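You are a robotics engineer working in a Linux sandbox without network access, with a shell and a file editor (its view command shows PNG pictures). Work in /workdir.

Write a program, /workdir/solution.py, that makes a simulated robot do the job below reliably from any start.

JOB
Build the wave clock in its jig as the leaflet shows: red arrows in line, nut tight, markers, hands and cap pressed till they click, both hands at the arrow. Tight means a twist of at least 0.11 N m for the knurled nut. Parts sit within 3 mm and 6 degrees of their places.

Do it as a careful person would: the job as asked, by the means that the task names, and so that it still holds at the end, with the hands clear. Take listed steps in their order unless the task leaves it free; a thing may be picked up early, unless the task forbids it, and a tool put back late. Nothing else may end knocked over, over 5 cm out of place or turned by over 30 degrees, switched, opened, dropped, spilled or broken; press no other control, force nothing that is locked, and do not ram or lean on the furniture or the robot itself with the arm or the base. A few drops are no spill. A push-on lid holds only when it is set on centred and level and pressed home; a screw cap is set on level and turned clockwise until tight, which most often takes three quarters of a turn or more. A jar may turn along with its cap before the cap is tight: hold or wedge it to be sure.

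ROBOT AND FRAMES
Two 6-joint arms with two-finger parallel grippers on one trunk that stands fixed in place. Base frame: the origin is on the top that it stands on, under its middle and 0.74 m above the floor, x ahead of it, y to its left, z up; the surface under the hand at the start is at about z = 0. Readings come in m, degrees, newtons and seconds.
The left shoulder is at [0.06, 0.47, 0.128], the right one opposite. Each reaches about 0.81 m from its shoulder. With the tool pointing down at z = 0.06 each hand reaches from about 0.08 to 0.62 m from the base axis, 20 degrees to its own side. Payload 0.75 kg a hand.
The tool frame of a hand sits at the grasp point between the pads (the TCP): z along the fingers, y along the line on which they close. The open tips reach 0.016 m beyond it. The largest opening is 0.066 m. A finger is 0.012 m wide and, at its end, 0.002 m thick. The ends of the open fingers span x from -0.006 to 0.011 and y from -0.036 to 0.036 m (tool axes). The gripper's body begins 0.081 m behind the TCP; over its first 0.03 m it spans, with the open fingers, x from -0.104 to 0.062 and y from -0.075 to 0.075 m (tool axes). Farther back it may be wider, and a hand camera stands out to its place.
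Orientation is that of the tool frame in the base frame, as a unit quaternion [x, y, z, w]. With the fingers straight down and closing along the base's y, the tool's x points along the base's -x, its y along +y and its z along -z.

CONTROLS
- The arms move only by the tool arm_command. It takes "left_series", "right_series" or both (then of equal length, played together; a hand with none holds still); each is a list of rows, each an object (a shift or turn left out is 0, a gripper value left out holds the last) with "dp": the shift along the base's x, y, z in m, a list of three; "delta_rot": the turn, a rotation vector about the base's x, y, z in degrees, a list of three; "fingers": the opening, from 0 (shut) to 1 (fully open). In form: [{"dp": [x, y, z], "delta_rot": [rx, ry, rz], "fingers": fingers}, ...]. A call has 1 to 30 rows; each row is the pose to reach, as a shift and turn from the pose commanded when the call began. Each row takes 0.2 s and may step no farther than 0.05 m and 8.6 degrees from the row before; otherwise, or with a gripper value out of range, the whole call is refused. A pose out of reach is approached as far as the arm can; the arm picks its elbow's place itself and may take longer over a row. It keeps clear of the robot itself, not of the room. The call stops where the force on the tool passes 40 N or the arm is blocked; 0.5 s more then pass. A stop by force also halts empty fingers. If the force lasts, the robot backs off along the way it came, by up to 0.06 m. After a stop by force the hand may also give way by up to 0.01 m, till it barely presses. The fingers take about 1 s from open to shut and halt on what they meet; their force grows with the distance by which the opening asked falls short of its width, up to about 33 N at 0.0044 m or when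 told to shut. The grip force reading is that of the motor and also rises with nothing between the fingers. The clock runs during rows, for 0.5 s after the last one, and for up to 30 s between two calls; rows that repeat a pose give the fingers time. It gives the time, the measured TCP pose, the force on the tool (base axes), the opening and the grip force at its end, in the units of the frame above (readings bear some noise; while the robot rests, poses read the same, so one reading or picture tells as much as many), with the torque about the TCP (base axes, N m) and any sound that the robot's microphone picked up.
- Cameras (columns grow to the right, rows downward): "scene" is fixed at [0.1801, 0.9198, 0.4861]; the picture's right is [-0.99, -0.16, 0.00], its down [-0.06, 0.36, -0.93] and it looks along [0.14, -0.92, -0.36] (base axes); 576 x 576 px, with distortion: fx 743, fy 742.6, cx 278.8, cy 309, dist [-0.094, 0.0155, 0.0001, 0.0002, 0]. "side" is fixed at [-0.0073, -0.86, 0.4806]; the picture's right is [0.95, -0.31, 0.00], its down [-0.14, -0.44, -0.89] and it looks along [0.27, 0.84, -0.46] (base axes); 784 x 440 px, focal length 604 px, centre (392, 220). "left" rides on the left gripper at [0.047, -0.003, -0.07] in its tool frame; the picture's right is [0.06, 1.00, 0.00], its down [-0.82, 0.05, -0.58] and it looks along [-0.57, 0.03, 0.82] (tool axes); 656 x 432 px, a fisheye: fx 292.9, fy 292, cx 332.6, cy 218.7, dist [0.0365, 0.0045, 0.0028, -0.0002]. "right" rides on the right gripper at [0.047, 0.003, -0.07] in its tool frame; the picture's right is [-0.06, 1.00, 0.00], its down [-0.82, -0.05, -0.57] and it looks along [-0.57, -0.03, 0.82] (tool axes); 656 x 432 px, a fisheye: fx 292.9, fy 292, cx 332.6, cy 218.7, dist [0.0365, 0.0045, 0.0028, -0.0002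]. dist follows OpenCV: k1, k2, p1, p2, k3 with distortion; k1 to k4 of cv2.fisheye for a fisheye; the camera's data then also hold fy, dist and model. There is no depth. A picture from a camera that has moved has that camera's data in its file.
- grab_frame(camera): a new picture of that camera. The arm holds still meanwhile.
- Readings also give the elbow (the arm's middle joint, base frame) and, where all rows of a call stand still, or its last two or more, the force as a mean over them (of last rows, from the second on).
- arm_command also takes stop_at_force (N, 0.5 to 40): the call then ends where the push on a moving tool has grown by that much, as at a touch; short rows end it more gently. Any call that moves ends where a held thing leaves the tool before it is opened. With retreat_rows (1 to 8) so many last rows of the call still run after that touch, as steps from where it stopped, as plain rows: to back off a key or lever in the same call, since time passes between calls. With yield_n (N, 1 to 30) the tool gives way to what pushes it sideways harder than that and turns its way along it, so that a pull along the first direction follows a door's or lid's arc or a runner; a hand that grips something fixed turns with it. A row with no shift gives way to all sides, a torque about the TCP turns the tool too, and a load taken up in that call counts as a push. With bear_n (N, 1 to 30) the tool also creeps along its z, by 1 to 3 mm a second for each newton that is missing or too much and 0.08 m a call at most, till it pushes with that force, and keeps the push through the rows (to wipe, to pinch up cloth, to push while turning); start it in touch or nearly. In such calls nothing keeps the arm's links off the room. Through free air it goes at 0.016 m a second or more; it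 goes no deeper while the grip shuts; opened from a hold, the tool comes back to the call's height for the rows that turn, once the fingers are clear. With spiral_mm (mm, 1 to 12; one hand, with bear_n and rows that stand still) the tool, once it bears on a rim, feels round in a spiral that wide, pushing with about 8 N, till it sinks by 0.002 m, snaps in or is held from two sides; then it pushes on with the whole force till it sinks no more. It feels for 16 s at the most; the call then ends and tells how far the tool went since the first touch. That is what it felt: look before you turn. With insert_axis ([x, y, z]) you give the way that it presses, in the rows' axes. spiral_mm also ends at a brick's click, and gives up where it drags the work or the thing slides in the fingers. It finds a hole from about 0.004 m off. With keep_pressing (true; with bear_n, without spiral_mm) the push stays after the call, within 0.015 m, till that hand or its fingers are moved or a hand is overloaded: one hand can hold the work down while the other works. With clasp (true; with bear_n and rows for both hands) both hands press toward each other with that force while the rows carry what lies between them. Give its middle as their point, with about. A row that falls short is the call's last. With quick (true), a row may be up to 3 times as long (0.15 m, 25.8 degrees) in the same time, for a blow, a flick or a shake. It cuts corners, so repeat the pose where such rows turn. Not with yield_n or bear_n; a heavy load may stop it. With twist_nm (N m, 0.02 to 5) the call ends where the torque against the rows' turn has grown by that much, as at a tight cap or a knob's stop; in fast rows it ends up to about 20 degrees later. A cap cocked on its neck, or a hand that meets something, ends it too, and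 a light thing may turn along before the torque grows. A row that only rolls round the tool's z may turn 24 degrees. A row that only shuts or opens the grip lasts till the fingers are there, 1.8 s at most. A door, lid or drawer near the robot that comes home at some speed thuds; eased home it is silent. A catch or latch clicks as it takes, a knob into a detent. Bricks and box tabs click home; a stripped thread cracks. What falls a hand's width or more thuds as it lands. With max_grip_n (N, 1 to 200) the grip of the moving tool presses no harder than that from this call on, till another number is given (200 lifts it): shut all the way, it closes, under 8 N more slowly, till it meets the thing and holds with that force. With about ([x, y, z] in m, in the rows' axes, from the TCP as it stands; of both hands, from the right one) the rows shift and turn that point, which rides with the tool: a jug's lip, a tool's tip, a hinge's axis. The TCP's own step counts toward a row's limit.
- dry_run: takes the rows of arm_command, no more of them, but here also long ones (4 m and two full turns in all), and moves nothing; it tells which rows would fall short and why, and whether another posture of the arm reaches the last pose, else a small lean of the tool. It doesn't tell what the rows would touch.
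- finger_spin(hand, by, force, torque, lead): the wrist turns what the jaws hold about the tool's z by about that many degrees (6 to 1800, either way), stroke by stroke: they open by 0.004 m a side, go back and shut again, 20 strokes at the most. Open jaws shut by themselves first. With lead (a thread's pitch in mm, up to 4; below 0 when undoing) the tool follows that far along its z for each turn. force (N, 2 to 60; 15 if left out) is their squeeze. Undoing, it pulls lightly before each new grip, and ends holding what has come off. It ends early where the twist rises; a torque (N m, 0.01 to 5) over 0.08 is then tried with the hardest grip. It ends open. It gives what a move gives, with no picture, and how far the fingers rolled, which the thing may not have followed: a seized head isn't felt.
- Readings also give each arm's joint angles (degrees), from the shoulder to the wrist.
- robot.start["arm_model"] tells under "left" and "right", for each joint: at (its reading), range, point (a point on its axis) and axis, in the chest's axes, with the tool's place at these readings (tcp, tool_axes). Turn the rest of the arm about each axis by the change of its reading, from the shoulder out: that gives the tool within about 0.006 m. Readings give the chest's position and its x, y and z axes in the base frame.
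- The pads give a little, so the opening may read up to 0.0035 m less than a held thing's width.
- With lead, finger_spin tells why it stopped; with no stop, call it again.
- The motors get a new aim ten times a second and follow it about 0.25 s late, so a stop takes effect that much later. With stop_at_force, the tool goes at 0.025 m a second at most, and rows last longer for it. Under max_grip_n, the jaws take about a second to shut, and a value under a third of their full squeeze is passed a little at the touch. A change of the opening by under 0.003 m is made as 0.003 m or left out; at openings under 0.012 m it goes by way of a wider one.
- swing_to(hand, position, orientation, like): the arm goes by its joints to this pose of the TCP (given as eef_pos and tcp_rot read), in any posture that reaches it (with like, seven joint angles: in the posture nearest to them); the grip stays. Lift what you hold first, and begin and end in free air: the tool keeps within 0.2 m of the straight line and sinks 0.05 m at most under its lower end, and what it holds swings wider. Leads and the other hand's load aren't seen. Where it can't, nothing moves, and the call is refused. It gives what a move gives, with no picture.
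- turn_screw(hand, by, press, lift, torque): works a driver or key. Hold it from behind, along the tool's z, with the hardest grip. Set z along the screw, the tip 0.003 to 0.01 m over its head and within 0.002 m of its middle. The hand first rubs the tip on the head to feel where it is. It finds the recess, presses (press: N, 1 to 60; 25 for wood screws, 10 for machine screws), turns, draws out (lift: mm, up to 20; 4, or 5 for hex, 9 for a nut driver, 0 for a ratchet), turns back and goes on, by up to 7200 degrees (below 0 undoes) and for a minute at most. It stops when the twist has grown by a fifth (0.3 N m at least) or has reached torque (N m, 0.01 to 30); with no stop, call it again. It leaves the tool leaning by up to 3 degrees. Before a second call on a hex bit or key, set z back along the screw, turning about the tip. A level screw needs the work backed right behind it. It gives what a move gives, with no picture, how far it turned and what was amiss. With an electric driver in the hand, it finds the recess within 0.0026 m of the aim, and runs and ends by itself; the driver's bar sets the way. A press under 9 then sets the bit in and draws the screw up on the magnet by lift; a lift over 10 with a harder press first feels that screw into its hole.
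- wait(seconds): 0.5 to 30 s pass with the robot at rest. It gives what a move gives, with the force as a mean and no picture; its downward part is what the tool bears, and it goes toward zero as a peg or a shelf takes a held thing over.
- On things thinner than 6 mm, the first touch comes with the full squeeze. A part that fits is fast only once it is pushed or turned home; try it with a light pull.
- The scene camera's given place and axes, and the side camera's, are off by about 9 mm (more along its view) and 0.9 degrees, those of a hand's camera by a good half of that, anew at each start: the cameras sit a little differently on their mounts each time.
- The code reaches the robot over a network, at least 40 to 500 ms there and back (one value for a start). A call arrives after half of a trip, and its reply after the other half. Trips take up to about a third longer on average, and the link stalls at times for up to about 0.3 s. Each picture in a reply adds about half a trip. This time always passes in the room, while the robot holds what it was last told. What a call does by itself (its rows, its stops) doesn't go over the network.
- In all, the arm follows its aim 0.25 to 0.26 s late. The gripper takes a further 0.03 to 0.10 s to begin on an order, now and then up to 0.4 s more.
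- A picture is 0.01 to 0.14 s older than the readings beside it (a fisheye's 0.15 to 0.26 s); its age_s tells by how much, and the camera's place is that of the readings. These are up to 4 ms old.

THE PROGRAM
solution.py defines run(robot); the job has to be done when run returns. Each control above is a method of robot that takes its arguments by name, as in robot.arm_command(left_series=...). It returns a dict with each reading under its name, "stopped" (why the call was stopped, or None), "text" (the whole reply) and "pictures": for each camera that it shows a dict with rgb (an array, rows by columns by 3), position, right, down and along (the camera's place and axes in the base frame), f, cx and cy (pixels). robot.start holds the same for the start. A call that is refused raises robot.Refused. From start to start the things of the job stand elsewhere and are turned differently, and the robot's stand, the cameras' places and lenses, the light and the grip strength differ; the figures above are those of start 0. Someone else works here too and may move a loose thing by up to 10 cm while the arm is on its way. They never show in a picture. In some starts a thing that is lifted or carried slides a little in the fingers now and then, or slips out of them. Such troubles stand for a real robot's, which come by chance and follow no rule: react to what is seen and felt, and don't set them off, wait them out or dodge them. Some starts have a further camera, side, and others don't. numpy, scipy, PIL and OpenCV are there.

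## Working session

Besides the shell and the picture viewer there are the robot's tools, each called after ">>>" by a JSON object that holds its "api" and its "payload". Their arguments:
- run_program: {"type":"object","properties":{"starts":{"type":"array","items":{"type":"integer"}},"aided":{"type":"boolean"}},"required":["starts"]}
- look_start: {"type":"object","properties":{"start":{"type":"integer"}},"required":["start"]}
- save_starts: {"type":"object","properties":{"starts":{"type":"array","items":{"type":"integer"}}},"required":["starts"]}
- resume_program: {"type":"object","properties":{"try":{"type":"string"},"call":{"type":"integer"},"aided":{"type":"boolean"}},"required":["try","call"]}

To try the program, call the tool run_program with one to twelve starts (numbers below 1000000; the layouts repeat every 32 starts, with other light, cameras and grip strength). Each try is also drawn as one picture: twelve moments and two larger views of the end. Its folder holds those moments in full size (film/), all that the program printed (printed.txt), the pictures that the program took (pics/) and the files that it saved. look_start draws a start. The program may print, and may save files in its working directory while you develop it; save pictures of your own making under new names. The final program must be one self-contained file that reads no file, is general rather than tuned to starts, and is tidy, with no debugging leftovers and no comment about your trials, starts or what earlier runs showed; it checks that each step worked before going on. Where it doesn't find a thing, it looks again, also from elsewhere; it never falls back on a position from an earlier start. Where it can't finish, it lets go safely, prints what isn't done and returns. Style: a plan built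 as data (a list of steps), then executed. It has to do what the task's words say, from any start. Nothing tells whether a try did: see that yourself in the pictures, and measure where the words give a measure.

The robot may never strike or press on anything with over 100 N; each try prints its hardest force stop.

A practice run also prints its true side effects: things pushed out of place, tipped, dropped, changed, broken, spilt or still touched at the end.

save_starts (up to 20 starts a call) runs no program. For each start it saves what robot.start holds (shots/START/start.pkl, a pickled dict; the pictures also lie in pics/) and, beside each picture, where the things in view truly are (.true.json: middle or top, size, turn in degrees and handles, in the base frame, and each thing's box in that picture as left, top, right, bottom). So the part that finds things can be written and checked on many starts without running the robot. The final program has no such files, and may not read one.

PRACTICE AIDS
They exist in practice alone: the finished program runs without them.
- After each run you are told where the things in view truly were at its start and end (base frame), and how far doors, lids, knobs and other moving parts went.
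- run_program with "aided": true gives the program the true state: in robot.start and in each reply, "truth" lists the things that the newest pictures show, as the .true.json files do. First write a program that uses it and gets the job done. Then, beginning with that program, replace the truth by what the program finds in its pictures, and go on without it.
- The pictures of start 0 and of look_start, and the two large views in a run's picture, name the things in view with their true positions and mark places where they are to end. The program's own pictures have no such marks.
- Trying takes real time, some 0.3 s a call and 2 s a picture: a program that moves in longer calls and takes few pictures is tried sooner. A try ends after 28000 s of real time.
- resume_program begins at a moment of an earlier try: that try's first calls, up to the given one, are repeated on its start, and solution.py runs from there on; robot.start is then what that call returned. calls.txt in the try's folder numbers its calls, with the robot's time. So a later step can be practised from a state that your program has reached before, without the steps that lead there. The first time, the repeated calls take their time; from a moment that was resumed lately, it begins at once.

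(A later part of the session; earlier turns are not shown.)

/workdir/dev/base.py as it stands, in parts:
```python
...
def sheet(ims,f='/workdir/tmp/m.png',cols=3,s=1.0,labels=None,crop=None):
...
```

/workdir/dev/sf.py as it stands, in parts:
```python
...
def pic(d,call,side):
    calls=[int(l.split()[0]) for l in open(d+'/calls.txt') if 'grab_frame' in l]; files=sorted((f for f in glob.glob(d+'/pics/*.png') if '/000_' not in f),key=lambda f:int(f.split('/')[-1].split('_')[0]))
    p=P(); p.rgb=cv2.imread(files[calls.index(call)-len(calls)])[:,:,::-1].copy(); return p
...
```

```bash
cd /workdir; cat src/c_calibration.py src/d_landmarks.py
```

```text
# ---------------------------------------------------------------- calibration

@dataclass
class Edges:
    """Points on a thing's edges (in its own frame), where a picture shows them, and how many were looked for."""
    points: np.ndarray
    pixels: np.ndarray
    normals: np.ndarray
    sought: int
    scatter: float


class Calibration:
    """One least-squares estimate of both arms' errors and of the landmarks' places. Its unknowns are in mm and degrees."""
    SHAKE = np.array([0.12, 0.12, 0.12, 0.04, 0.04, 0.04])

    def __init__(self):
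        self.x, self.sigma, self.covariance = np.zeros(0), np.zeros(0), np.zeros((0, 0))
        self.blocks, self.homes, self.shapes, self.pictures = {}, {}, {}, []
        for side in SIDES:
            self.add_block(side + ' arm', [7, 7, 2, 0.5, 0.5, 1, 0.7, 0.7, 2.5, 2.5, 2.5])
            self.add_block(side + ' mount', [3.5, 3.5, 3.5, 0.4, 0.4, 0.4])
            self.add_block(side + ' lens', [0.15, 0.4, 0.4])

    def add_block(self, name, sigma):
        self.blocks[name] = np.arange(len(sigma)) + len(self.x)
        self.x, self.sigma = np.r_[self.x, np.zeros(len(sigma))], np.r_[self.sigma, sigma]
        self.covariance = np.pad(self.covariance, (0, len(sigma))) + np.diag(np.r_[0 * self.x[:-len(sigma)], np.square(sigma)])

    def add_landmark(self, name, shape, home):
        """Enters a thing that stands level, at a known height, somewhere near its home pose."""
        self.homes[name], self.shapes[name] = home, shape
        self.add_block(name, [30, 30, 0.01, 0.002, 0.002, 8])

    def landmark(self, name):
        x = self.x[self.blocks[name]]
        return self.homes[name].turned(x[3:]).shifted(x[:3] * MM)

    def base(self, side):
        x = self.x[self.blocks[side + ' arm']]
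        return Pose(SHOULDER[side] + x[:3] * MM, turn([x[3], x[4], 0]))

    def zeros(self, side):
        return self.x[self.blocks[side + ' arm']][5:]

    def mount(self, side):
        x = self.x[self.blocks[side + ' mount']]
        return MOUNT[side].turned(x[3:]).shifted(x[:3] * MM)

    def tool(self, side, q):
        """Where the tool truly is when the joints read q."""
        return forward(side, q + self.zeros(side), self.base(side))[0]

    def joints(self, side, tool, wrist_down=True):
        """What the joints read when the tool truly has this pose."""
        q = inverse(side, tool, self.base(side), wrist_down)
        return None if q is None else q - self.zeros(side)

    def camera(self, picture):
        x, lens = self.x[self.blocks[picture.side + ' lens']], picture.lens
        pose = self.tool(picture.side, picture.q) @ self.mount(picture.side)
        return Camera(pose, lens.focal * (1 + x[0] / 100), lens.centre + x[1:], lens.dist)

    def place(self, picture, landmark):
        return self.tool(picture.side, picture.q) if landmark == 'fingers' else self.landmark(landmark)

    def shape(self, picture, landmark):
        return partial(finger_shape, picture.width) if landmark == 'fingers' else self.shapes[landmark]

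    def linearise(self, picture, landmark, edges):
        """Residuals in pixels, their derivatives by all unknowns, and by a shake of the hand."""
        side, camera, place = picture.side, self.camera(picture), self.place(picture, landmark)
        tool, points, axes = forward(side, picture.q + self.zeros(side), self.base(side))
        world = place(edges.points)
        pixels, slope = camera.project(world), camera.slope(world, edges.normals)
        wrench = np.c_[slope, np.cross(world, slope)]
        J, shake = np.zeros((len(world), len(self.x))), np.zeros((len(world), 6))
        J[:, self.blocks[side + ' mount']] = -wrench @ np.vstack([slides(tool.R.T), hinges(camera.p, tool.R.T)]).T
        J[:, self.blocks[side + ' lens']] = np.c_[((pixels - camera.centre) * edges.normals).sum(1) / 100, edges.normals]
        if landmark != 'fingers':
            J[:, self.blocks[side + ' arm']] = -wrench @ np.vstack([slides(np.eye(3)), hinges(points[0], np.eye(3)[:2]), hinges(points, axes)]).T
            J[:, self.blocks[landmark]] = wrench @ np.vstack([slides(np.eye(3)), hinges(place.p, np.eye(3))]).T
            shake = wrench @ np.vstack([slides(np.eye(3)), hinges(camera.p, np.eye(3))]).T * self.SHAKE
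        return ((pixels - edges.pixels) * edges.normals).sum(1), J, shake

    def spread(self, picture, landmark):
        """The present uncertainty, in pixels, of where a picture shows a landmark's edges."""
        place, camera = self.place(picture, landmark), self.camera(picture)
        outline = joined(outline for outline, _ in shown_sets(self.shape(picture, landmark), place, picture, camera))
        if len(outline.points) < 8:
            return 0.0
        J = self.linearise(picture, landmark, Edges(outline.points, *outline.placed(place).seen_by(camera), 0, 1))[1]
        return float(np.sqrt(np.percentile(((J @ self.covariance) * J).sum(1), 90)))

    def set_up(self, picture):
        """A picture's share of the normal equations, with outliers weighed down and the shake eliminated."""
        parts = [np.column_stack(self.linearise(picture, name, edges)) / edges.scatter for name, edges in picture.sightings.items() if len(edges.points)]
        if not parts:
            picture.equations = None
            return
        rows = np.vstack(parts)
        rows /= np.sqrt(1 + (rows[:, :1] / 1.5) ** 2)
        used = np.flatnonzero(np.abs(rows[:, 1:-6]).max(0))
        main, shake = np.c_[rows[:, 0], rows[:, 1 + used]], rows[:, -6:]
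        mixed = shake.T @ main
        normal = main.T @ main - mixed.T @ np.linalg.solve(shake.T @ shake + np.eye(6), mixed)
        picture.equations = used, normal[1:, 1:], normal[1:, 1:] @ self.x[used] - normal[1:, 0]

    def solve(self, pictures, rounds=2):
        for _ in range(rounds):
            for picture in pictures:
                self.set_up(picture)
            A, b = np.diag(self.sigma ** -2.0), np.zeros(len(self.x))
            for used, share, pull in (p.equations for p in self.pictures if p.equations):
                A[np.ix_(used, used)] += share
                b[used] += pull
            self.covariance = np.linalg.inv(A)
            self.x = self.covariance @ b

    def absorb(self, picture, landmarks, reach=None):
        """Finds the landmarks' edges in a picture, searching ever more narrowly, and takes them into the estimate."""
        if picture not in self.pictures:
            self.pictures.append(picture)
        reach = float(np.clip(reach or 3 * max(self.spread(picture, name) for name in landmarks), 4, 40))
        while True:
            for name in landmarks:
                picture.sightings[name] = shape_edges(self.shape(picture, name), self.place(picture, name), picture, self.camera(picture), max(reach, 2))
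            self.solve([picture])
            if reach < 2:
                return
            reach *= 0.6

    def agreement(self, landmark, pictures):
        """How many of a landmark's edge points the pictures show where the estimate puts them, and how many were looked for."""
        sightings = [(p, p.sightings[landmark]) for p in pictures if landmark in p.sightings]
        agreeing = sum(int((np.abs(self.linearise(p, landmark, edges)[0]) < 0.8).sum()) for p, edges in sightings if len(edges.points))
        return agreeing, sum(edges.sought for _, edges in sightings)


# ---------------------------------------------------------------- the jig, the trays and the dial

JIG_RADIUS, JIG_FLOOR, TAB_END, TAB_HALF = 0.1147, 0.006, 0.1497, 0.0247
POCKET_INNER, POCKET_OUTER, POCKET_FLOOR, POCKET_TOP = 0.0288, 0.035, 0.030, 0.036
POSTS, POST_TOP = 0.1 * heading(-15.0 + 60 * np.arange(6)), 0.049
BOARDS = {'rack': (0.1596, 0.1196, 0.012), 'tray': (0.2494, 0.0994, 0.008)}
RACK_HOLES = np.array([[x, y, 0.012] for x in (-0.06, -0.02, 0.02, 0.06) for y in (-0.04, 0, 0.04)])
BAR_TOP, LEAFLET_LENGTH = 0.016, 0.42
DIAL_RADIUS, DIAL_THICKNESS, HOLE_RING, STAND_HEIGHT = 0.110, 0.006, 0.09625, 0.040
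HOURS = range(1, 13)


def dial_hole(hour):
    """An hour's hole in the dial's frame, whose origin is the middle of the face and whose x is the arrow."""
    return HOLE_RING * heading(-30.0 * hour)


def hole_radius(hour):
    return 0.00325 if hour % 3 else 0.00425


# A shape gives a thing's edges as seen from an eye (both in its own frame), each with the sort of step it shows.

def finger_shape(width, eye):
    return [(finger_outline(width), 'dark')]


def dial_shape(eye, hours=HOURS, centre=True):
    rim = circle([0, 0, 0], DIAL_RADIUS, 120)
    holes = [circle(dial_hole(hour), hole_radius(hour), 12) for hour in hours] + [circle([0, 0, 0], 0.00433, 12)] * centre
    return [(rim[rim.facing(eye) < 0], 'rim'), (joined(holes), 'hole')]


def slab_shape(top, thickness, eye):
    side_seen = top.facing(eye) * thickness / norm(top.points - eye)
    return [(top[side_seen <= 0.001], 'board'), (top[side_seen > 0.001], 'crease')]


def board_shape(name, eye):
    length, breadth, thickness = BOARDS[name]
    return slab_shape(polygon(rectangle(length, breadth), thickness, 0.006), thickness, eye)


def jig_shape(eye, turned=True, pocket=True):
    """The jig's base; with turned also its tab, and with pocket the walls that take the movement."""
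    top, walls = circle([0, 0, JIG_FLOOR], JIG_RADIUS, 120), []
    if turned:
        tab = [(JIG_RADIUS, -TAB_HALF), (TAB_END, -TAB_HALF), (TAB_END, TAB_HALF), (JIG_RADIUS, TAB_HALF)]
        top = top[top.points[:, 0] < JIG_RADIUS * 0.965] + polygon(tab, JIG_FLOOR, 0.006, False)
    if turned and pocket:
        outer, inner = (polygon([(w, 0.014), (w, w), (-w, w), (-w, -w), (w, -w), (w, -0.014)], POCKET_TOP, 0.006, False) for w in (POCKET_OUTER, POCKET_INNER))
        walls = outer + inner.flipped()
        walls = [(walls[walls.facing(eye) < 0], 'wall')]
    return slab_shape(top, JIG_FLOOR, eye) + walls


def shown_sets(shape, place, picture, camera):
    for outline, sort in shape(place.inverse()(camera.p)):
        points = place(outline.points)
        shown = (sample(picture.layer('clear'), camera.project(points)) > 0.99) & (norm(points - camera.p) < 0.55)
        yield (outline if sort == 'dark' else outline[shown]), sort


def shape_edges(shape, place, picture, camera, reach):
    """Looks for a shape's edges within reach pixels of where they are expected."""
    light, bench, wood, clear = (picture.layer(name) for name in ('light', 'bench', 'wood', 'clear'))
    coarse, found, shown = reach > 5, [(np.zeros((0, 3)), np.zeros((0, 2)), np.zeros((0, 2)))], 0
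    for outline, sort in shown_sets(shape, place, picture, camera):
        if len(outline.points) == 0 or (coarse and sort in ('hole', 'wall')):
            continue
        pixels, normals = outline.placed(place).seen_by(camera)
        if sort in ('board', 'crease'):
            image, least = (bench - wood, 0.1) if coarse else (-picture.layer('warmth'), 0.01)
        elif sort == 'rim':
            image, least = (bench + wood, 0.1) if coarse else (-light, 0.015)
        else:
            image, least = (picture.layer('shade'), 0.02) if coarse else (light, 0.008)
        offset, rise = strongest_rise(image, pixels, normals, reach)
        pixels = pixels + normals * offset[:, None]
        inner, outer = pixels - 3.5 * normals, pixels + 3.5 * normals
        good = rise > least
        if sort == 'dark':
            good &= sample(light, inner) < 0.3 * sample(light, outer)
        else:
            good &= np.minimum(sample(clear, inner), sample(clear, outer)) > 0.99
        if sort == 'board' or (sort == 'crease' and coarse):
            good &= np.minimum(sample(wood, inner), sample(bench, outer)) > 0.5
        elif sort == 'crease':
            good &= np.minimum(sample(wood, inner), sample(wood, pixels + 3 * normals)) > 0.5
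        elif sort == 'rim':
            good &= sample(wood, inner) < 0.5
        elif sort == 'hole':
            good &= sample(light, pixels - 2 * normals) < 0.6 * sample(light, outer)
        found.append((outline.points[good], pixels[good], normals[good]))
        shown += len(good)
    return Edges(*map(np.concatenate, zip(*found)), shown, max(0.4, reach / 5))


def top_view(cal, pictures, image_of, z, step=0.004):
    """The mean of a layer over pictures, laid out on the level z; with the places of its cells."""
    cells = np.stack(np.meshgrid(np.arange(-0.1, 0.8, step), np.arange(-0.6, 0.6, step), [z], indexing='ij'), -1)[:, :, 0]
    total, count = np.zeros(cells.shape[:2], np.float32), np.zeros(cells.shape[:2], np.float32)
    for picture in pictures:
        camera = cal.camera(picture)
        pixels = camera.project(cells)
        clear = sample(picture.layer('clear'), pixels) * (unit(camera.p - cells)[..., 2] > 0.5)
        total += clear * sample(image_of(picture), pixels)
        count += clear
    return total / np.maximum(count, 1), cells


def spot_landmark(cal, pictures, name, allowed):
    """The rough pose at which a landmark best fits the pictures, among the cells that are allowed; and how well, from 0 to 1."""
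    grid = np.stack(np.meshgrid(*[np.arange(-56, 57) * 0.004] * 2, [0], indexing='ij'), -1)[:, :, 0]
    if name in ('dial', 'leaflet'):
        view, cells = top_view(cal, pictures, lambda p: (1 - p.layer('wood')) * (p.layer('light') > 0.04) - 2 * p.layer('bench'), STAND_HEIGHT * (name == 'dial'))
    else:
        view, cells = top_view(cal, pictures, lambda p: p.layer('wood') - p.layer('bench'), 0.01)
    best = (-1, None)
    for yaw in {'dial': [0], 'jig': [0], 'leaflet': range(-24, 25, 3)}.get(name, range(-134, -45, 4)):
        x, y, _ = level([0, 0, 0], yaw).inverse()(grid).transpose(2, 0, 1)
        if name in BOARDS:
            outside = np.maximum(np.abs(x) - BOARDS[name][0] / 2, np.abs(y) - BOARDS[name][1] / 2)
        elif name == 'leaflet':
            outside = np.where(x < 0.03, np.maximum(-x, np.abs(y) - LEAFLET_LENGTH / 2), 1)
        else:
            outside = np.hypot(x, y) - (DIAL_RADIUS if name == 'dial' else JIG_RADIUS)
        inner, ring = outside < 0, (outside > 0) & (outside < 0.016)
        score = cv2.filter2D(view, -1, (inner / inner.sum() - 0.7 * ring / ring.sum()).astype(np.float32), borderType=cv2.BORDER_CONSTANT) / 1.7
        at = np.unravel_index(np.where(allowed(cells), score, -9).argmax(), score.shape)
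        if score[at] > best[0]:
            best = score[at], level(cells[at] * [1, 1, 0] + Z * (name == 'dial') * (STAND_HEIGHT + DIAL_THICKNESS), yaw)
    return best[1], best[0]


def spot_arrow(cal, pictures, centre, radius):
    """The bearing, from a centre, of the red arrow that lies about radius away on the centre's level."""
    angles, radii = np.arange(0, 360, 1.0), radius + np.linspace(-0.012, 0.012, 13)
    cells = centre + heading(angles)[:, None] * radii[:, None]
    votes = np.zeros(len(angles))
    for picture in pictures:
        red, blue = sample(picture.layer('hue'), cal.camera(picture).project(cells)).transpose(2, 0, 1)
        votes += ((red > 1.5) & (red - blue > 1.5)).sum(1)
    votes = ndimage.gaussian_filter1d(votes, 3, mode='wrap')
    return wrap(angles[votes.argmax()]) if votes.max() > 1 else None
```

```bash
cd /workdir; cat dev/lg.sh; sh dev/lg.sh 030 15 | cut -c1-170 | head -150; ls runs/030_start6; tail -3 runs/030_start6/calls.txt
```

```text
# sh lg.sh run [from-step [to-step]] : condensed log
f=$(ls -d /workdir/runs/$1*|head -1)/log.txt
awk -v a="STEP ${2:-0} " -v b="STEP ${3:-99} " 'index($0,a){f=1} index($0,b){f=0} f' $f | grep -v -E 'examine|DONE|board_shape' | awk '/measure_load/{n++; if(n%3!=1) next} {print}' | sed -E "s/the (left|right) tool went since the first touch/went/; s/, 'stopped in row.*\] at / at /; s/stopped in row [0-9]+ \((left|right) hand\): //; s/; the commanded pose is now the measured one//; s/ cpu[0-9.]+//; s/ +/ /g; s/ marker//; s/, / /g" | cut -c1-${W:-170}
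#613 STEP 15 small at 4
#617 plan_move small [295.9 -169.2 11.9] yaw-0.0 tilt0.1 right lean 0/0 depth 3.5 to dial [307.0 -33.4 55.0] yaw60.2 tilt0.0 q [ 51. 15. 109. 2. 56. 3.] [60. 33. 72. 2. 7
#619 fit take small d [-0.1 -0.1 -0.0] [-0. -0. 0.] sup 1.00/65 -> [295.8 -169.3 11.9] yaw-0.0 tilt0.1
#622 take w 0.0115
#624 fit measure_load small d [0.1 -0.1 0.1] [0. 0.5 0. ] sup 0.94/33 -> [0.1 -0.1 0.1]
#624 fit refit dial_shape d [-0.5 0.2 0.4] [ 0. -0. -0.3] sup 0.84/49 -> [354.3 50.3 55.4] yaw-0.2 tilt0.0
#625 over [0.2 0.3 8.5] [-0.1 -0. 0. ] F [-0.3 -2.5 -1.5] w 0.0115
#626 down [-0.0 -0.4 3.1] [-0.2 0.1 -0.1] F [-2.7 -3.5 -2.5] w 0.0115
#627 entry [0.0 -0.2 3.0] [-0.1 0.1 -0.1] F [2.5 3.3 2.4] w 0.0115
#628 NOTE right None ['heard: snap'] at [308.0 -29.5 72.9] w 0.0115
#628 push12 [0.0 -0.0 0.1] [ 0.1 -0. 0. ] F [ 0.3 0.8 10.5] w 0.0115
#629 slack [0.1 -0.1 0.2] [ 0. -0. 0.1] F [-2.5 -3.5 -2.2] w 0.0115
#629 let_go [306.0 -33.0 55.2] yaw59.9 tilt0.1 miss [0.1 -0.1 0.2]
#633 fit refit dial_shape d [-0.1 -0.0 0.3] [ 0. -0. -0.] sup 0.62/45 -> [354.2 50.3 55.3] yaw-0.2 tilt0.0
#633 fit fit_marker small d [-0.1 0.0 0.1] [-0. -0. -0.] sup 0.65/40 -> [305.7 -32.9 55.1] yaw-0.2 tilt0.0
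#633 STEP 16 small at 5
#637 plan_move small [335.8 -169.5 11.9] yaw-0.0 tilt0.0 right lean 0/0 depth 3.5 to dial [270.7 2.4 55.0] yaw59.8 tilt0.0 q [ 47. 20. 103. 2. 59. -1.] [65. 36. 66. 2. 79
#639 fit take small d [-0.0 0.3 -0.0] [ 0. -0. 0.] sup 1.00/65 -> [335.8 -169.3 11.9] yaw0.0 tilt0.0
#644 take w 0.0115
#646 fit measure_load small d [0.2 0.0 0.2] [-0. 0.1 0. ] sup 1.00/34 -> [0.2 0.0 0.2]
#646 fit refit dial_shape d [0.4 -0.4 0.4] [ 0. -0. -0.1] sup 0.79/33 -> [354.6 49.9 55.4] yaw-0.3 tilt0.0
#651 over [0.2 0.3 9.3] [ 0.1 -0. -0.1] F [-1.4 -2.4 -0.8] w 0.0115
#652 down [0.1 -0.3 3.6] [-0.2 -0. 0. ] F [-3.7 -5. -1.8] w 0.0115
#653 entry [0.2 -0.3 2.0] [-0.1 -0. 0. ] F [1.4 3.9 2.2] w 0.0115
#654 NOTE right None ['heard: snap'] at [272.7 4.8 71.2] w 0.0115
#654 push12 [-0.3 -0.1 0.1] [-0. -0.1 -0. ] F [-2.2 -4.4 9.9] w 0.0115
#655 slack [-0.1 -0.4 0.2] [-0. 0. 0.1] F [-1.2 -2.4 -0.9] w 0.0115
#655 let_go [270.9 1.8 55.2] yaw59.7 tilt0.0 miss [-0.1 -0.4 0.2]
#659 fit refit dial_shape d [-0.3 -0.1 0.6] [ 0.1 -0. 0.5] sup 0.69/47 -> [354.3 49.7 55.6] yaw0.2 tilt0.1
#659 fit fit_marker small d [-0.2 0.3 0.2] [-0. -0.1 -0. ] sup 0.90/57 -> [270.9 1.6 55.2] yaw0.2 tilt0.1
#659 STEP 17 small at 7
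#663 plan_move small [295.6 -209.2 11.9] yaw-0.0 tilt0.1 right lean 15/15 depth 2.5 to dial [270.8 97.6 55.0] yaw75.2 tilt0.0 q [ 50. 3. 128. -7. 36. 24.] [ 68. 45. 51. 4
#665 fit take small d [-0.0 0.1 -0.0] [ 0. -0. 0.] sup 0.91/64 -> [295.5 -209.1 11.9] yaw-0.0 tilt0.1
#669 take w 0.0115
#671 fit measure_load small d [-0.0 -0.0 0.0] [0. 0. 0.] sup 0.66/23 -> [-0.0 -0.0 0.0]
#671 fit refit dial_shape d [-0.4 0.1 0.5] [ 0.1 -0.1 -0.2] sup 0.71/45 -> [353.9 49.8 55.5] yaw-0.1 tilt0.1
#679 over [-0.8 -0.7 7.4] [-0.3 0.3 -0.1] F [-0.8 -2.8 -3.5] w 0.0115
#680 down [0.3 0.9 6.3] [ 0.3 -0.1 -0.1] F [1.7 5.7 0.1] w 0.0115
#681 entry [0.0 0.4 4.9] [ 0.2 -0. -0.1] F [2. 2.9 4.2] w 0.0115
#682 NOTE right None ['went: [-0.0015 -0.0021 -0.0036]'] at [269.1 96.0 74.0] w 0.0115
#682 spiral [-1.6 -2.0 1.1] [ 1. -0.4 -1.4] F [ -2.8 -11.7 6.7] w 0.0115
#683 NOTE right None ['heard: snap'] at [269.3 96.4 73.1] w 0.0115
#683 push12 [0.2 0.4 0.2] [-0.2 -0.2 0.8] F [-2.2 -8.4 19. ] w 0.0115
#684 slack [-1.2 -1.6 0.2] [-0.2 -0.3 0.9] F [-0.5 -4.4 10.2] w 0.0115
#684 let_go [269.4 96.3 55.2] yaw75.9 tilt0.3 miss [-1.2 -1.6 0.2]
#688 fit refit dial_shape d [-0.3 0.6 0.3] [ 0. -0.1 1. ] sup 0.67/37 -> [353.7 50.4 55.3] yaw1.0 tilt0.1
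#688 fit fit_marker small d [0.1 -0.1 -0.8] [ 0.1 -0.1 -0. ] sup 0.90/65 -> [269.6 97.0 54.2] yaw1.0 tilt0.1
#688 STEP 18 small at 8
#689 NOTE right None ['heard: pop'] at [342.1 -205.0 69.3] w 0.066
#692 plan_move small [335.3 -209.8 12.1] yaw-0.0 tilt0.1 right lean 25/25 depth 1.5 to dial [304.1 132.9 55.0] yaw61.0 tilt0.0 q [ 53. 8. 125. -33. 38. 77.] [68. 48. 47. 
#694 fit take small d [0.1 0.4 -0.0] [ 0. -0. 0.] sup 0.92/65 -> [335.3 -209.4 12.1] yaw-0.0 tilt0.1
#698 take w 0.0112
#700 fit measure_load small d [-0.1 -0.0 -0.0] [-0. 0. -0.] sup 0.78/31 -> [-0.1 -0.0 -0.0]
#700 fit refit dial_shape d [0.0 -0.6 0.4] [ 0.1 -0.1 -0.8] sup 0.77/60 -> [353.7 49.8 55.4] yaw0.2 tilt0.1
#708 over [0.3 1.6 10.1] [ 0.4 -0.2 0.1] F [3.6 8.2 1.3] w 0.0112
#709 down [-0.1 0.1 4.7] [ 0.2 0. -0.2] F [-2.2 -4.3 0.1] w 0.0112
#710 entry [-0.4 -1.0 2.2] [-0.1 0.1 -0.2] F [-2.3 -6.3 0.8] w 0.0112
#711 NOTE right None ['heard: snap'] at [303.0 129.4 74.5] w 0.0112
#711 push12 [-0.6 -0.2 -0.0] [-0.1 -0. -0.1] F [-1. -2. 9.4] w 0.0112
#712 slack [-0.9 -1.3 -0.1] [-0.1 0.1 -0.1] F [-0.1 -1.9 -0.1] w 0.0112
#712 let_go [304.3 131.6 54.9] yaw60.1 tilt0.1 miss [-0.9 -1.3 -0.1]
#716 fit refit dial_shape d [0.0 -0.2 0.2] [ 0. -0.1 0.1] sup 0.56/38 -> [353.7 49.6 55.2] yaw0.3 tilt0.1
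#716 fit fit_marker small d [-0.2 -0.1 -1.0] [ 0. -0.1 0. ] sup 0.84/58 -> [305.0 132.5 54.0] yaw0.3 tilt0.1
#716 STEP 19 small at 10
#720 plan_move small [356.2 -301.2 5.0] yaw-0.0 tilt0.1 dial NONE
#720 plan_move small [356.2 -301.2 5.0] yaw-0.0 tilt0.1 right lean 0/0 depth 6.0 to table [115.0 -75.0 6.3] yaw75.0 tilt0.0 q [ 29. 10. 119. 2. 51. -4.] [ 81. 19. 106. 2.
#722 fit take small d [0.0 -0.1 -0.0] [-0. -0. 0.] sup 1.00/67 -> [356.2 -301.3 5.0] yaw-0.0 tilt0.1
#726 take w 0.0115
#728 fit measure_load small d [0.2 -0.0 0.7] [0. 0.4 0. ] sup 1.00/37 -> [0.2 -0.0 0.7]
#730 let_go [114.1 -75.0 5.7] yaw74.9 tilt0.3 miss [-0.8 0.0 -0.6]
#737 plan_move small [114.3 -75.4 5.6] yaw74.9 tilt0.2 left lean 5/5 depth 3.5 to dial [401.4 133.2 55.0] yaw-44.7 tilt0.0 q [84. 42. 66. 1. 68. -4.] [44. 25. 85. 0. 66. 
#740 fit take small d [-0.4 1.1 -0.0] [-0. -0. 0.] sup 1.00/63 -> [113.9 -74.4 5.6] yaw74.9 tilt0.2
#749 take w 0.0115
#751 fit measure_load small d [0.3 0.0 0.4] [-0. 0.1 0. ] sup 1.00/30 -> [0.3 0.0 0.4]
#751 fit refit dial_shape d [0.2 -0.3 0.2] [ 0. -0.1 0.7] sup 0.94/34 -> [354.0 49.3 55.2] yaw1.0 tilt0.1
#755 over [-0.1 0.0 8.7] [ 0.1 -0. 0. ] F [-3. 4. -0.7] w 0.0115
#756 down [0.8 -0.8 6.6] [-0.3 -0.2 0. ] F [ 1.9 -1. 5.5] w 0.0115
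#757 entry [0.8 -0.8 6.6] [-0.3 -0.2 0. ] F [-0.2 -1.6 7.2] w 0.0115
#758 NOTE left it sank and bears again or is held from two sides ['went: [-0.0013 0.0007 -0.0053]' 'heard: snap' at [401.7 131.6 74.3] w 0.0115
#758 spiral [-0.6 -0.1 1.2] [-0.2 -0.5 0.5] F [-1.4 1.6 0.6] w 0.0115
#758 slack [-0.6 -0.1 1.2] [-0.2 -0.5 0.5] F [-1.4 1.6 0.6] w 0.0115
#758 let_go [400.1 133.3 56.2] yaw-43.5 tilt0.6 miss [-0.6 -0.1 1.2]
#762 fit refit dial_shape d [0.2 -0.1 0.1] [-0. -0. -0.1] sup 0.63/29 -> [354.1 49.2 55.1] yaw0.9 tilt0.0
#762 fit fit_marker small d [-0.3 -0.1 -0.8] [ 0.1 -0.1 -0. ] sup 0.97/58 -> [400.6 133.3 54.2] yaw0.9 tilt0.1
#762 STEP 20 small at 11
#823 survey {'small': 1}
#823 SETBACK no small was found
#823 STEP 20 small at 11
#884 survey {'small': 1}
#884 SETBACK no small was found
calls.txt
ck_10.pkl
ck_11.pkl
ck_12.pkl
ck_13.pkl
ck_14.pkl
ck_15.pkl
ck_16.pkl
ck_17.pkl
ck_18.pkl
ck_19.pkl
ck_9.pkl
film
film.png
fits.pkl
log.txt
pics
printed.txt
replies.txt
solution.py
882 2126.6 s grab_frame
883 2131.6 s arm_command
884 2131.9 s grab_frame
```

```bash
cd /workdir; sed -n 683,692p runs/030_start6/calls.txt; cat dev/hx.py; ls runs/030_start6/pics | head -300 | tr '\n' ' '; grep -n -i "heard" runs/030_start6/replies.txt | cut -c1-120 | head -40
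```

```text
683 1622.5 s arm_command
684 1624.1 s arm_command
685 1625.5 s arm_command
686 1627.0 s arm_command
687 1629.5 s arm_command
688 1629.7 s grab_frame
689 1634.2 s arm_command
690 1634.5 s grab_frame
691 1638.7 s arm_command
692 1639.0 s grab_frame
# practice harness
import sys,time,pickle,os
from lib import *
import lib
class Rec:
    def __init__(s,r,n=0): s.r=r; s.start=r.start; s.n=n; s.Refused=r.Refused; s.f=open('replies.txt','w')
    def __getattr__(s,name):
        def f(**k):
            o=getattr(s.r,name)(**k); s.n+=1
            if name!='grab_frame':
                opts={a:b for a,b in k.items() if 'series' not in a}; s.f.write(f'#{s.n} {name} {opts} {[len(b) for a,b in k.items() if "series" in a]}\n{o["text"]}\n'); s.f.flush()
            return o
        return f
def save(name,robot,state,arms):
    for a in arms.values(): a.robot=None
    for p in arms['left'].cal.pictures: p.forget()
    pickle.dump((robot.n,state),open(f'ck_{name}.pkl','wb'))
    for a in arms.values(): a.robot=robot
    print('checkpoint',name,'call',robot.n)
def load(path,robot):
    n,state=pickle.load(open(path,'rb')); return Rec(robot,n),state
TOUR=[(0.2,-22,0,0),(0.2,10,70,-20),(0.2,5,-70,20),(0.18,25,0,35),(0.2,-10,100,40),(0.17,20,-20,-40)]
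def calibrate(A,cal):
    L,R=A['left'],A['right']
    for a in A.values():
        a.go(Pose([0.33,SHOULDER[a.side][1]*0.9,0.24],attitude(0,-15,0)),opening=0.066,rest=2)
        for w in (0.066,0.018):
            a.fingers(w,5); cal.absorb(a.look(),['fingers'])
        a.fingers(0.066,2)
    def first(p,kind,region):
        pose,sc=spot_landmark(cal,[p],kind,lambda c:(c[...,0]>region[0])&(c[...,0]<region[1])&(c[...,1]>region[2])&(c[...,1]<region[3]))
        if kind in BOARDS: cal.add_landmark(kind,partial(board_shape,kind),pose); cal.absorb(p,[kind]); return
        pose=fit_shape(partial(dial_shape,hours=(),centre=False) if kind=='dial' else partial(jig_shape,turned=False),pose,(20,20,.01,.01,.01,.01),[(p,cal.camera(p))],0.02).pose
        yaw=spot_arrow(cal,[p],pose.p+Z*0.006*(kind=='jig'),0.07 if kind=='dial' else 0.13); print(kind,sc,pose.p,yaw)
        cal.add_landmark(kind,dial_shape if kind=='dial' else jig_shape,level(pose.p,yaw)); cal.absorb(p,[kind],8)
    def tour(a,T,names,views):
        for v in views:
            g=a.view_of(T,*v)
            if g.p[2]<0.11: g=g.shifted(Z*(0.11-g.p[2]))
            if g.p[0]>0.45 or g([-0.1,0,-0.08])[0]>0.56 or norm(g.p[:2])<0.22 or a.way(a.pose,g) is None: continue
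            a.go(g,rest=2); p=a.look(); cal.absorb(p,names); p.forget()
    L.go(L.view_of(np.array([0.27,0.31,0.04]),0.33,-5),rest=2); first(L.look(),'dial',(0.05,0.5,0.15,0.5))
    tour(L,cal.landmark('dial').p,['dial'],TOUR)
    L.go(L.view_of(np.array([0.29,0.05,0.02]),0.35,-5),rest=2); first(L.look(),'jig',(0.1,0.5,-0.1,0.2))
    tour(L,cal.landmark('jig').p+Z*0.02,['jig','dial'],TOUR)
    L.go(Pose([0.27,0.33,0.2],attitude(-30)))
    R.go(R.view_of(np.array([0.3,-0.19,0.01]),0.37,-10),rest=2); p=R.look(); first(p,'rack',(0.1,0.45,-0.4,-0.05)); first(p,'tray',(cal.landmark('rack').p[0]+0.06,0.6,-0.4,-0.05))
    tour(R,(cal.landmark('rack').p+cal.landmark('tray').p)/2,['rack','tray'],TOUR)
    tour(R,cal.landmark('rack').p,['rack','tray','jig'],TOUR[:3])
    tour(R,cal.landmark('jig').p+Z*0.02,['rack','tray','jig'],TOUR)
    for p in cal.pictures:
        if 'fingers' not in p.sightings: cal.absorb(p,['rack','tray','jig','dial']); p.forget()
    cal.solve(cal.pictures)
def to_mine(cal,T):
    tr={t['name']:np.array(t['centre']) for t in T}; tray=cal.landmark('tray')
    a=np.array([tr[k][:2] for k in('poured clock dial','rubber washer','brass washer','knurled nut')]); b=np.array([cal.landmark('dial').p[:2]]+[tray([x,-.025,0])[:2] for x in(-.09,-.03,.03)])
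    A,B=a-a.mean(0),b-b.mean(0); yaw=np.degrees(np.arctan2((A[:,0]*B[:,1]-A[:,1]*B[:,0]).sum(),(A*B).sum())); P=level([0,0,0],yaw); P.p[:2]=b.mean(0)-P(np.r_[a.mean(0),0])[:2]; return P
def mm(v): return (np.asarray(v)*1000).round(1).tolist()
def note(o):
    skip=('left_','right_','chest','clock','left joints','right joints','truth')
    return [l for l in o['text'].split('\n') if l and not l.startswith(skip)]

TIP=0.0156
def resume(path,robot):
    robot,state=load(path,robot)
    for a in state[1].values(): a.robot=robot; a.read(robot.start)
    return robot,state
def st(a,tag,goal): print(tag,mm(a.pose.p-goal.p),turn_of(a.pose.R@goal.R.T).round(1),'F',a.force,'w',a.width,a.reply[a.side+'_grip_force'],[t[:130] for t in note(a.reply)] or '')

def hold(low,pitch=0,delta=0):
    """part pose in the tool frame; the lowest tip corner is `low` above the part's origin"""
    R=attitude(delta,pitch); x0=0.002+pitch*1e-4; up=low+(0.0086-x0)*np.sin(np.radians(max(pitch,0)))
    return Pose(Z*up-R@[x0,0,TIP],R).inverse()
def pick(a,part,H,width,tag,lift=0.03,grip=200):
    g=part@H.inverse(); a.go(Pose([*g.p[:2],max(a.pose.p[2],0.1)],g.R),opening=min(0.066,width+0.014)); a.go(g.shifted(Z*0.02),step=0.025); a.settle(g.shifted(Z*0.02),0.001,0.002)
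    a.go(g,step=0.007); a.settle(g,0.0008,0.0006); st(a,tag+' down',g); a.fingers(0,6,max_grip_n=grip); st(a,tag+' shut',g); H=a.pose.inverse()@part
    a.go(g.shifted(Z*lift),step=0.01,rest=2); return H
def inhand(a,kind,H,pics,tag,sig=(2,.3,.7,.3,2,2)):
    p=a.look(); cam=a.cal.camera(p).at(a.cal.mount(a.side)); f=fit_part(kind,H,sig,[(p,cam)]); pics[tag]=(p,cam,kind,f.pose)
    print(tag,'in hand',mm(f.pose.p-H.p),turn_of(f.pose.R@H.R.T).round(1),'sup %.2f'%f.support,f.count); return f.pose
def seen(a,kind,pose,pics,tag,sig=(2,2,.01,.01,.01,3)):
    p=a.look(); cam=a.cal.camera(p); f=fit_part(kind,pose,sig,[(p,cam)]); pics[tag]=(p,cam,kind,f.pose)
    print(tag,'seen',mm(f.pose.p-pose.p),turn_of(f.pose.R@pose.R.T).round(1),'sup %.2f'%f.support,f.count); return f.pose
def dump(pics):
    from dv import crop,sheet
    if pics: sheet([crop(p,c,k,f,*((150,1) if k in(MOVEMENT,HOUR,MINUTE) else (75,2))) for p,c,k,f in pics.values()],'/workdir/tmp/m.png',cols=4,labels=list(pics))
def inhand2(a,kind,H,pics,tag,sig=(3,.3,4,.3,3,.5)):
    p=a.look(); cam=a.cal.camera(p).at(a.cal.mount(a.side))
    f=max((fit_part(kind,H.shifted(Z*dz),sig,[(p,cam)]) for dz in (0,.005)),key=lambda f:f.count); f=fit_part(kind,f.pose,sig,[(p,cam)],0.002); pics[tag]=(p,cam,kind,f.pose)
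    print(tag,'in hand',mm(f.pose.p-H.p),turn_of(f.pose.R@H.R.T).round(1),'sup %.2f'%f.support,f.count,f.sigma.round(2)); return f.pose
402_left.json 402_left.png 405_right.json 405_right.png 407_right.json 407_right.png 410_left.json 410_left.png 421_left.json 421_left.png 432_left.json 432_left.png 435_right.json 435_right.png 437_right.json 437_right.png 439_right.json 439_right.png 444_right.json 444_right.png 459_right.json 459_right.png 461_right.json 461_right.png 463_right.json 463_right.png 465_right.json 465_right.png 470_right.json 470_right.png 484_right.json 484_right.png 486_right.json 486_right.png 488_right.json 488_right.png 490_right.json 490_right.png 496_right.json 496_right.png 503_right.json 503_right.png 506_right.json 506_right.png 508_right.json 508_right.png 515_right.json 515_right.png 522_right.json 522_right.png 524_right.json 524_right.png 526_right.json 526_right.png 533_right.json 533_right.png 540_right.json 540_right.png 542_right.json 542_right.png 544_right.json 544_right.png 551_right.json 551_right.png 558_right.json 558_right.png 560_right.json 560_right.png 562_right.json 562_right.png 564_right.json 564_right.png 567_right.json 567_right.png 572_right.json 572_right.png 579_right.json 579_right.png 581_right.json 581_right.png 583_right.json 583_right.png 585_right.json 585_right.png 588_left.json 588_left.png 596_left.json 596_left.png 606_left.json 606_left.png 609_right.json 609_right.png 611_right.json 611_right.png 613_right.json 613_right.png 618_right.json 618_right.png 634_right.json 634_right.png 636_right.json 636_right.png 638_right.json 638_right.png 640_right.json 640_right.png 648_right.json 648_right.png 655_right.json 655_right.png 657_right.json 657_right.png 659_right.json 659_right.png 661_right.json 661_right.png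 663_right.json 663_right.png 669_right.json 669_right.png 677_right.json 677_right.png 679_right.json 679_right.png 681_right.json 681_right.png 683_right.json 683_right.png 688_right.json 688_right.png 697_right.json 697_right.png 699_right.json 699_right.png 701_right.json 701_right.png 704_right.json 704_right.png 711_right.json 711_right.png 724_right.json 724_right.png 726_right.json 726_right.png 728_right.json 728_right.png 730_right.json 730_right.png 736_right.json 736_right.png 754_right.json 754_right.png 756_right.json 756_right.png 758_right.json 758_right.png 760_right.json 760_right.png 766_right.json 766_right.png 783_right.json 783_right.png 785_right.json 785_right.png 787_right.json 787_right.png 789_right.json 789_right.png 795_right.json 795_right.png 802_right.json 802_right.png 804_right.json 804_right.png 807_left.json 807_left.png 818_left.json 818_left.png 830_left.json 830_left.png 833_right.json 833_right.png 835_right.json 835_right.png 837_right.json 837_right.png 839_right.json 839_right.png 841_right.json 841_right.png 843_right.json 843_right.png 845_right.json 845_right.png 847_right.json 847_right.png 849_right.json 849_right.png 852_right.json 852_right.png 854_right.json 854_right.png 856_right.json 856_right.png 859_left.json 859_left.png 862_left.json 862_left.png 864_left.json 864_left.png 866_left.json 866_left.png 868_left.json 868_left.png 870_left.json 870_left.png 872_left.json 872_left.png 874_left.json 874_left.png 876_left.json 876_left.png 878_left.json 878_left.png 882_right.json 882_right.png 884_right.json 884_right.png 886_right.json 886_right.png 888_right.json 888_right.png 890_right.json 890_right.png 892_right.json 892_right.png 895_right.json 895_right.png 898_right.json 898_right.png 900_right.json 900_right.png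 902_right.json 902_right.png 904_right.json 904_right.png 906_right.json 906_right.png 908_right.json 908_right.png 910_right.json 910_right.png 912_right.json 912_right.png 915_right.json 915_right.png 917_right.json 917_right.png 919_right.json 919_right.png 922_left.json 922_left.png 924_left.json 924_left.png 926_left.json 926_left.png 928_left.json 928_left.png 930_left.json 930_left.png 932_left.json 932_left.png 934_left.json 934_left.png 936_left.json 936_left.png 939_left.json 939_left.png 941_left.json 941_left.png 945_right.json 945_right.png 947_right.json 947_right.png 949_right.json 949_right.png 951_right.json 951_right.png 953_right.json 953_right.png 955_right.json 955_right.png 427:heard: snap
879:heard: snap
1289:heard: snap
3199:heard: snap
3672:heard: snap
4362:heard: snap
4668:heard: snap
5120:heard: snap
5638:heard: snap
5748:heard: pop
6133:heard: snap
6949:heard: snap
```

View /workdir/runs/030_start6/film.png

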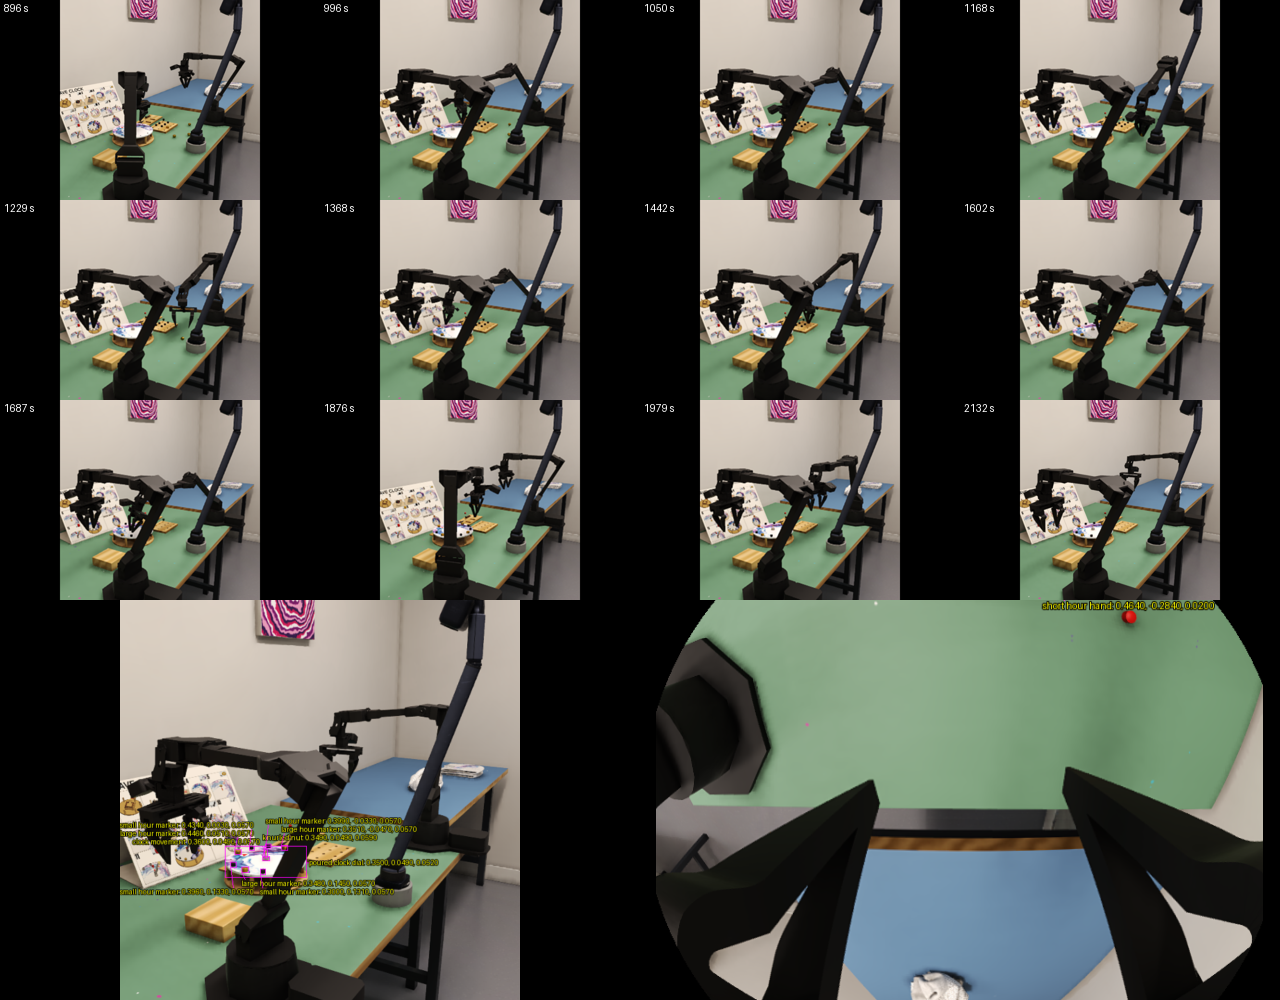

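```bash
cd /workdir; cat dev/sf.py; cat mont.py; grep -c grab_frame runs/030_start6/calls.txt; ls runs/030_start6/pics/*.png | wc -l
```

```text
# show fits: python sf.py run call[:who] ...
from dv import *
import sys,glob
def load(run):
    d=glob.glob(f'/workdir/runs/{run}*')[0]; return d,pickle.load(open(d+'/fits.pkl','rb'))[0]
class P: pass
def pic(d,call,side):
    calls=[int(l.split()[0]) for l in open(d+'/calls.txt') if 'grab_frame' in l]; files=sorted((f for f in glob.glob(d+'/pics/*.png') if '/000_' not in f),key=lambda f:int(f.split('/')[-1].split('_')[0]))
    p=P(); p.rgb=cv2.imread(files[calls.index(call)-len(calls)])[:,:,::-1].copy(); return p
def views(d,V,cal):
    out=[]
    for c,side,cam,width in V:
        p=Picture.__new__(Picture); p.rgb=pic(d,c,side).rgb; p.side,p.width,p.cal,p.layers,p.lens,p.call=side,width,cal,{},cam,c; out.append((p,cam))
    return out
if __name__=='__main__':
  ims=[];lab=[]
  for spec in sys.argv[1:]:
    run,call,*who=spec.split(':'); d,F=load(run)
    S=[f for f in F if f[0]==int(call) and (not who or who[0] in f[1] or who[0] in getattr(f[2],'name',''))]
    n,w,what,f,V=max(S,key=lambda f:f[3].count or f[3].support) if len(who)<2 else S[int(who[1])]
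    for c,side,cam,width in V:
        p=pic(d,c,side)
        if isinstance(what,Kind): im=crop(p,cam,what,f.pose,*((149,1) if what in POINTED else (49,3)))
        else:
            im=p.rgb
            for o,_ in what(f.pose.inverse()(cam.p)):
                for u in cam.project(f.pose(o.points)): cv2.circle(im,tuple(u.round().astype(int).tolist()),1,(255,0,255),-1)
            im=cv2.resize(im,(455,299),interpolation=cv2.INTER_AREA)
        ims.append(im); lab.append(f'{run} #{c} {w[:8]} {f.support:.2f}')
  sheet(ims,cols=4 if max(i.shape[1] for i in ims)<310 else 3,labels=lab)
import sys
from PIL import Image, ImageDraw
def mont(files,out,cols=2,scale=1.0,crop=None):
    ims=[]
    for f in files:
        im=Image.open(f).convert('RGB')
        if crop: im=im.crop(crop)
        if scale!=1: im=im.resize((int(im.width*scale),int(im.height*scale)),Image.LANCZOS)
        ImageDraw.Draw(im).text((3,3),f.split('/')[-1][:-4],fill=(255,0,255)); ims.append(im)
    w=max(i.width for i in ims); h=max(i.height for i in ims)
    W=Image.new('RGB',(w*min(cols,len(ims)),h*((len(ims)+cols-1)//cols)))
    for k,im in enumerate(ims): W.paste(im,((k%cols)*w,(k//cols)*h))
    W.save(out)
if __name__=='__main__':
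    import argparse
    a=argparse.ArgumentParser(); a.add_argument('files',nargs='+'); a.add_argument('-o',default='/workdir/tmp/m.png'); a.add_argument('-c',type=int,default=2); a.add_argument('-s',type=float,default=1); a.add_argument('-x',default=None)
    a=a.parse_args(); mont(a.files,a.o,a.c,a.s,tuple(map(int,a.x.split(','))) if a.x else None)
231
146
```

```bash
cd /workdir; cat > dev/pp.py <<'E'
# whole pictures by call: python pp.py run call call ... [-s scale]
from sf import *
a=sys.argv[1:]; s=1
if '-s' in a: s=float(a[-1]); a=a[:-2]
d=glob.glob(f'/workdir/runs/{a[0]}*')[0]
sheet([cv2.resize(pic(d,int(c),'').rgb,None,fx=s,fy=s,interpolation=cv2.INTER_AREA) for c in a[1:]],cols=2 if s>0.7 else 3,labels=a[1:])
E
cd dev; python pp.py 030 688 690 700 762
```

```text
(no output)
```

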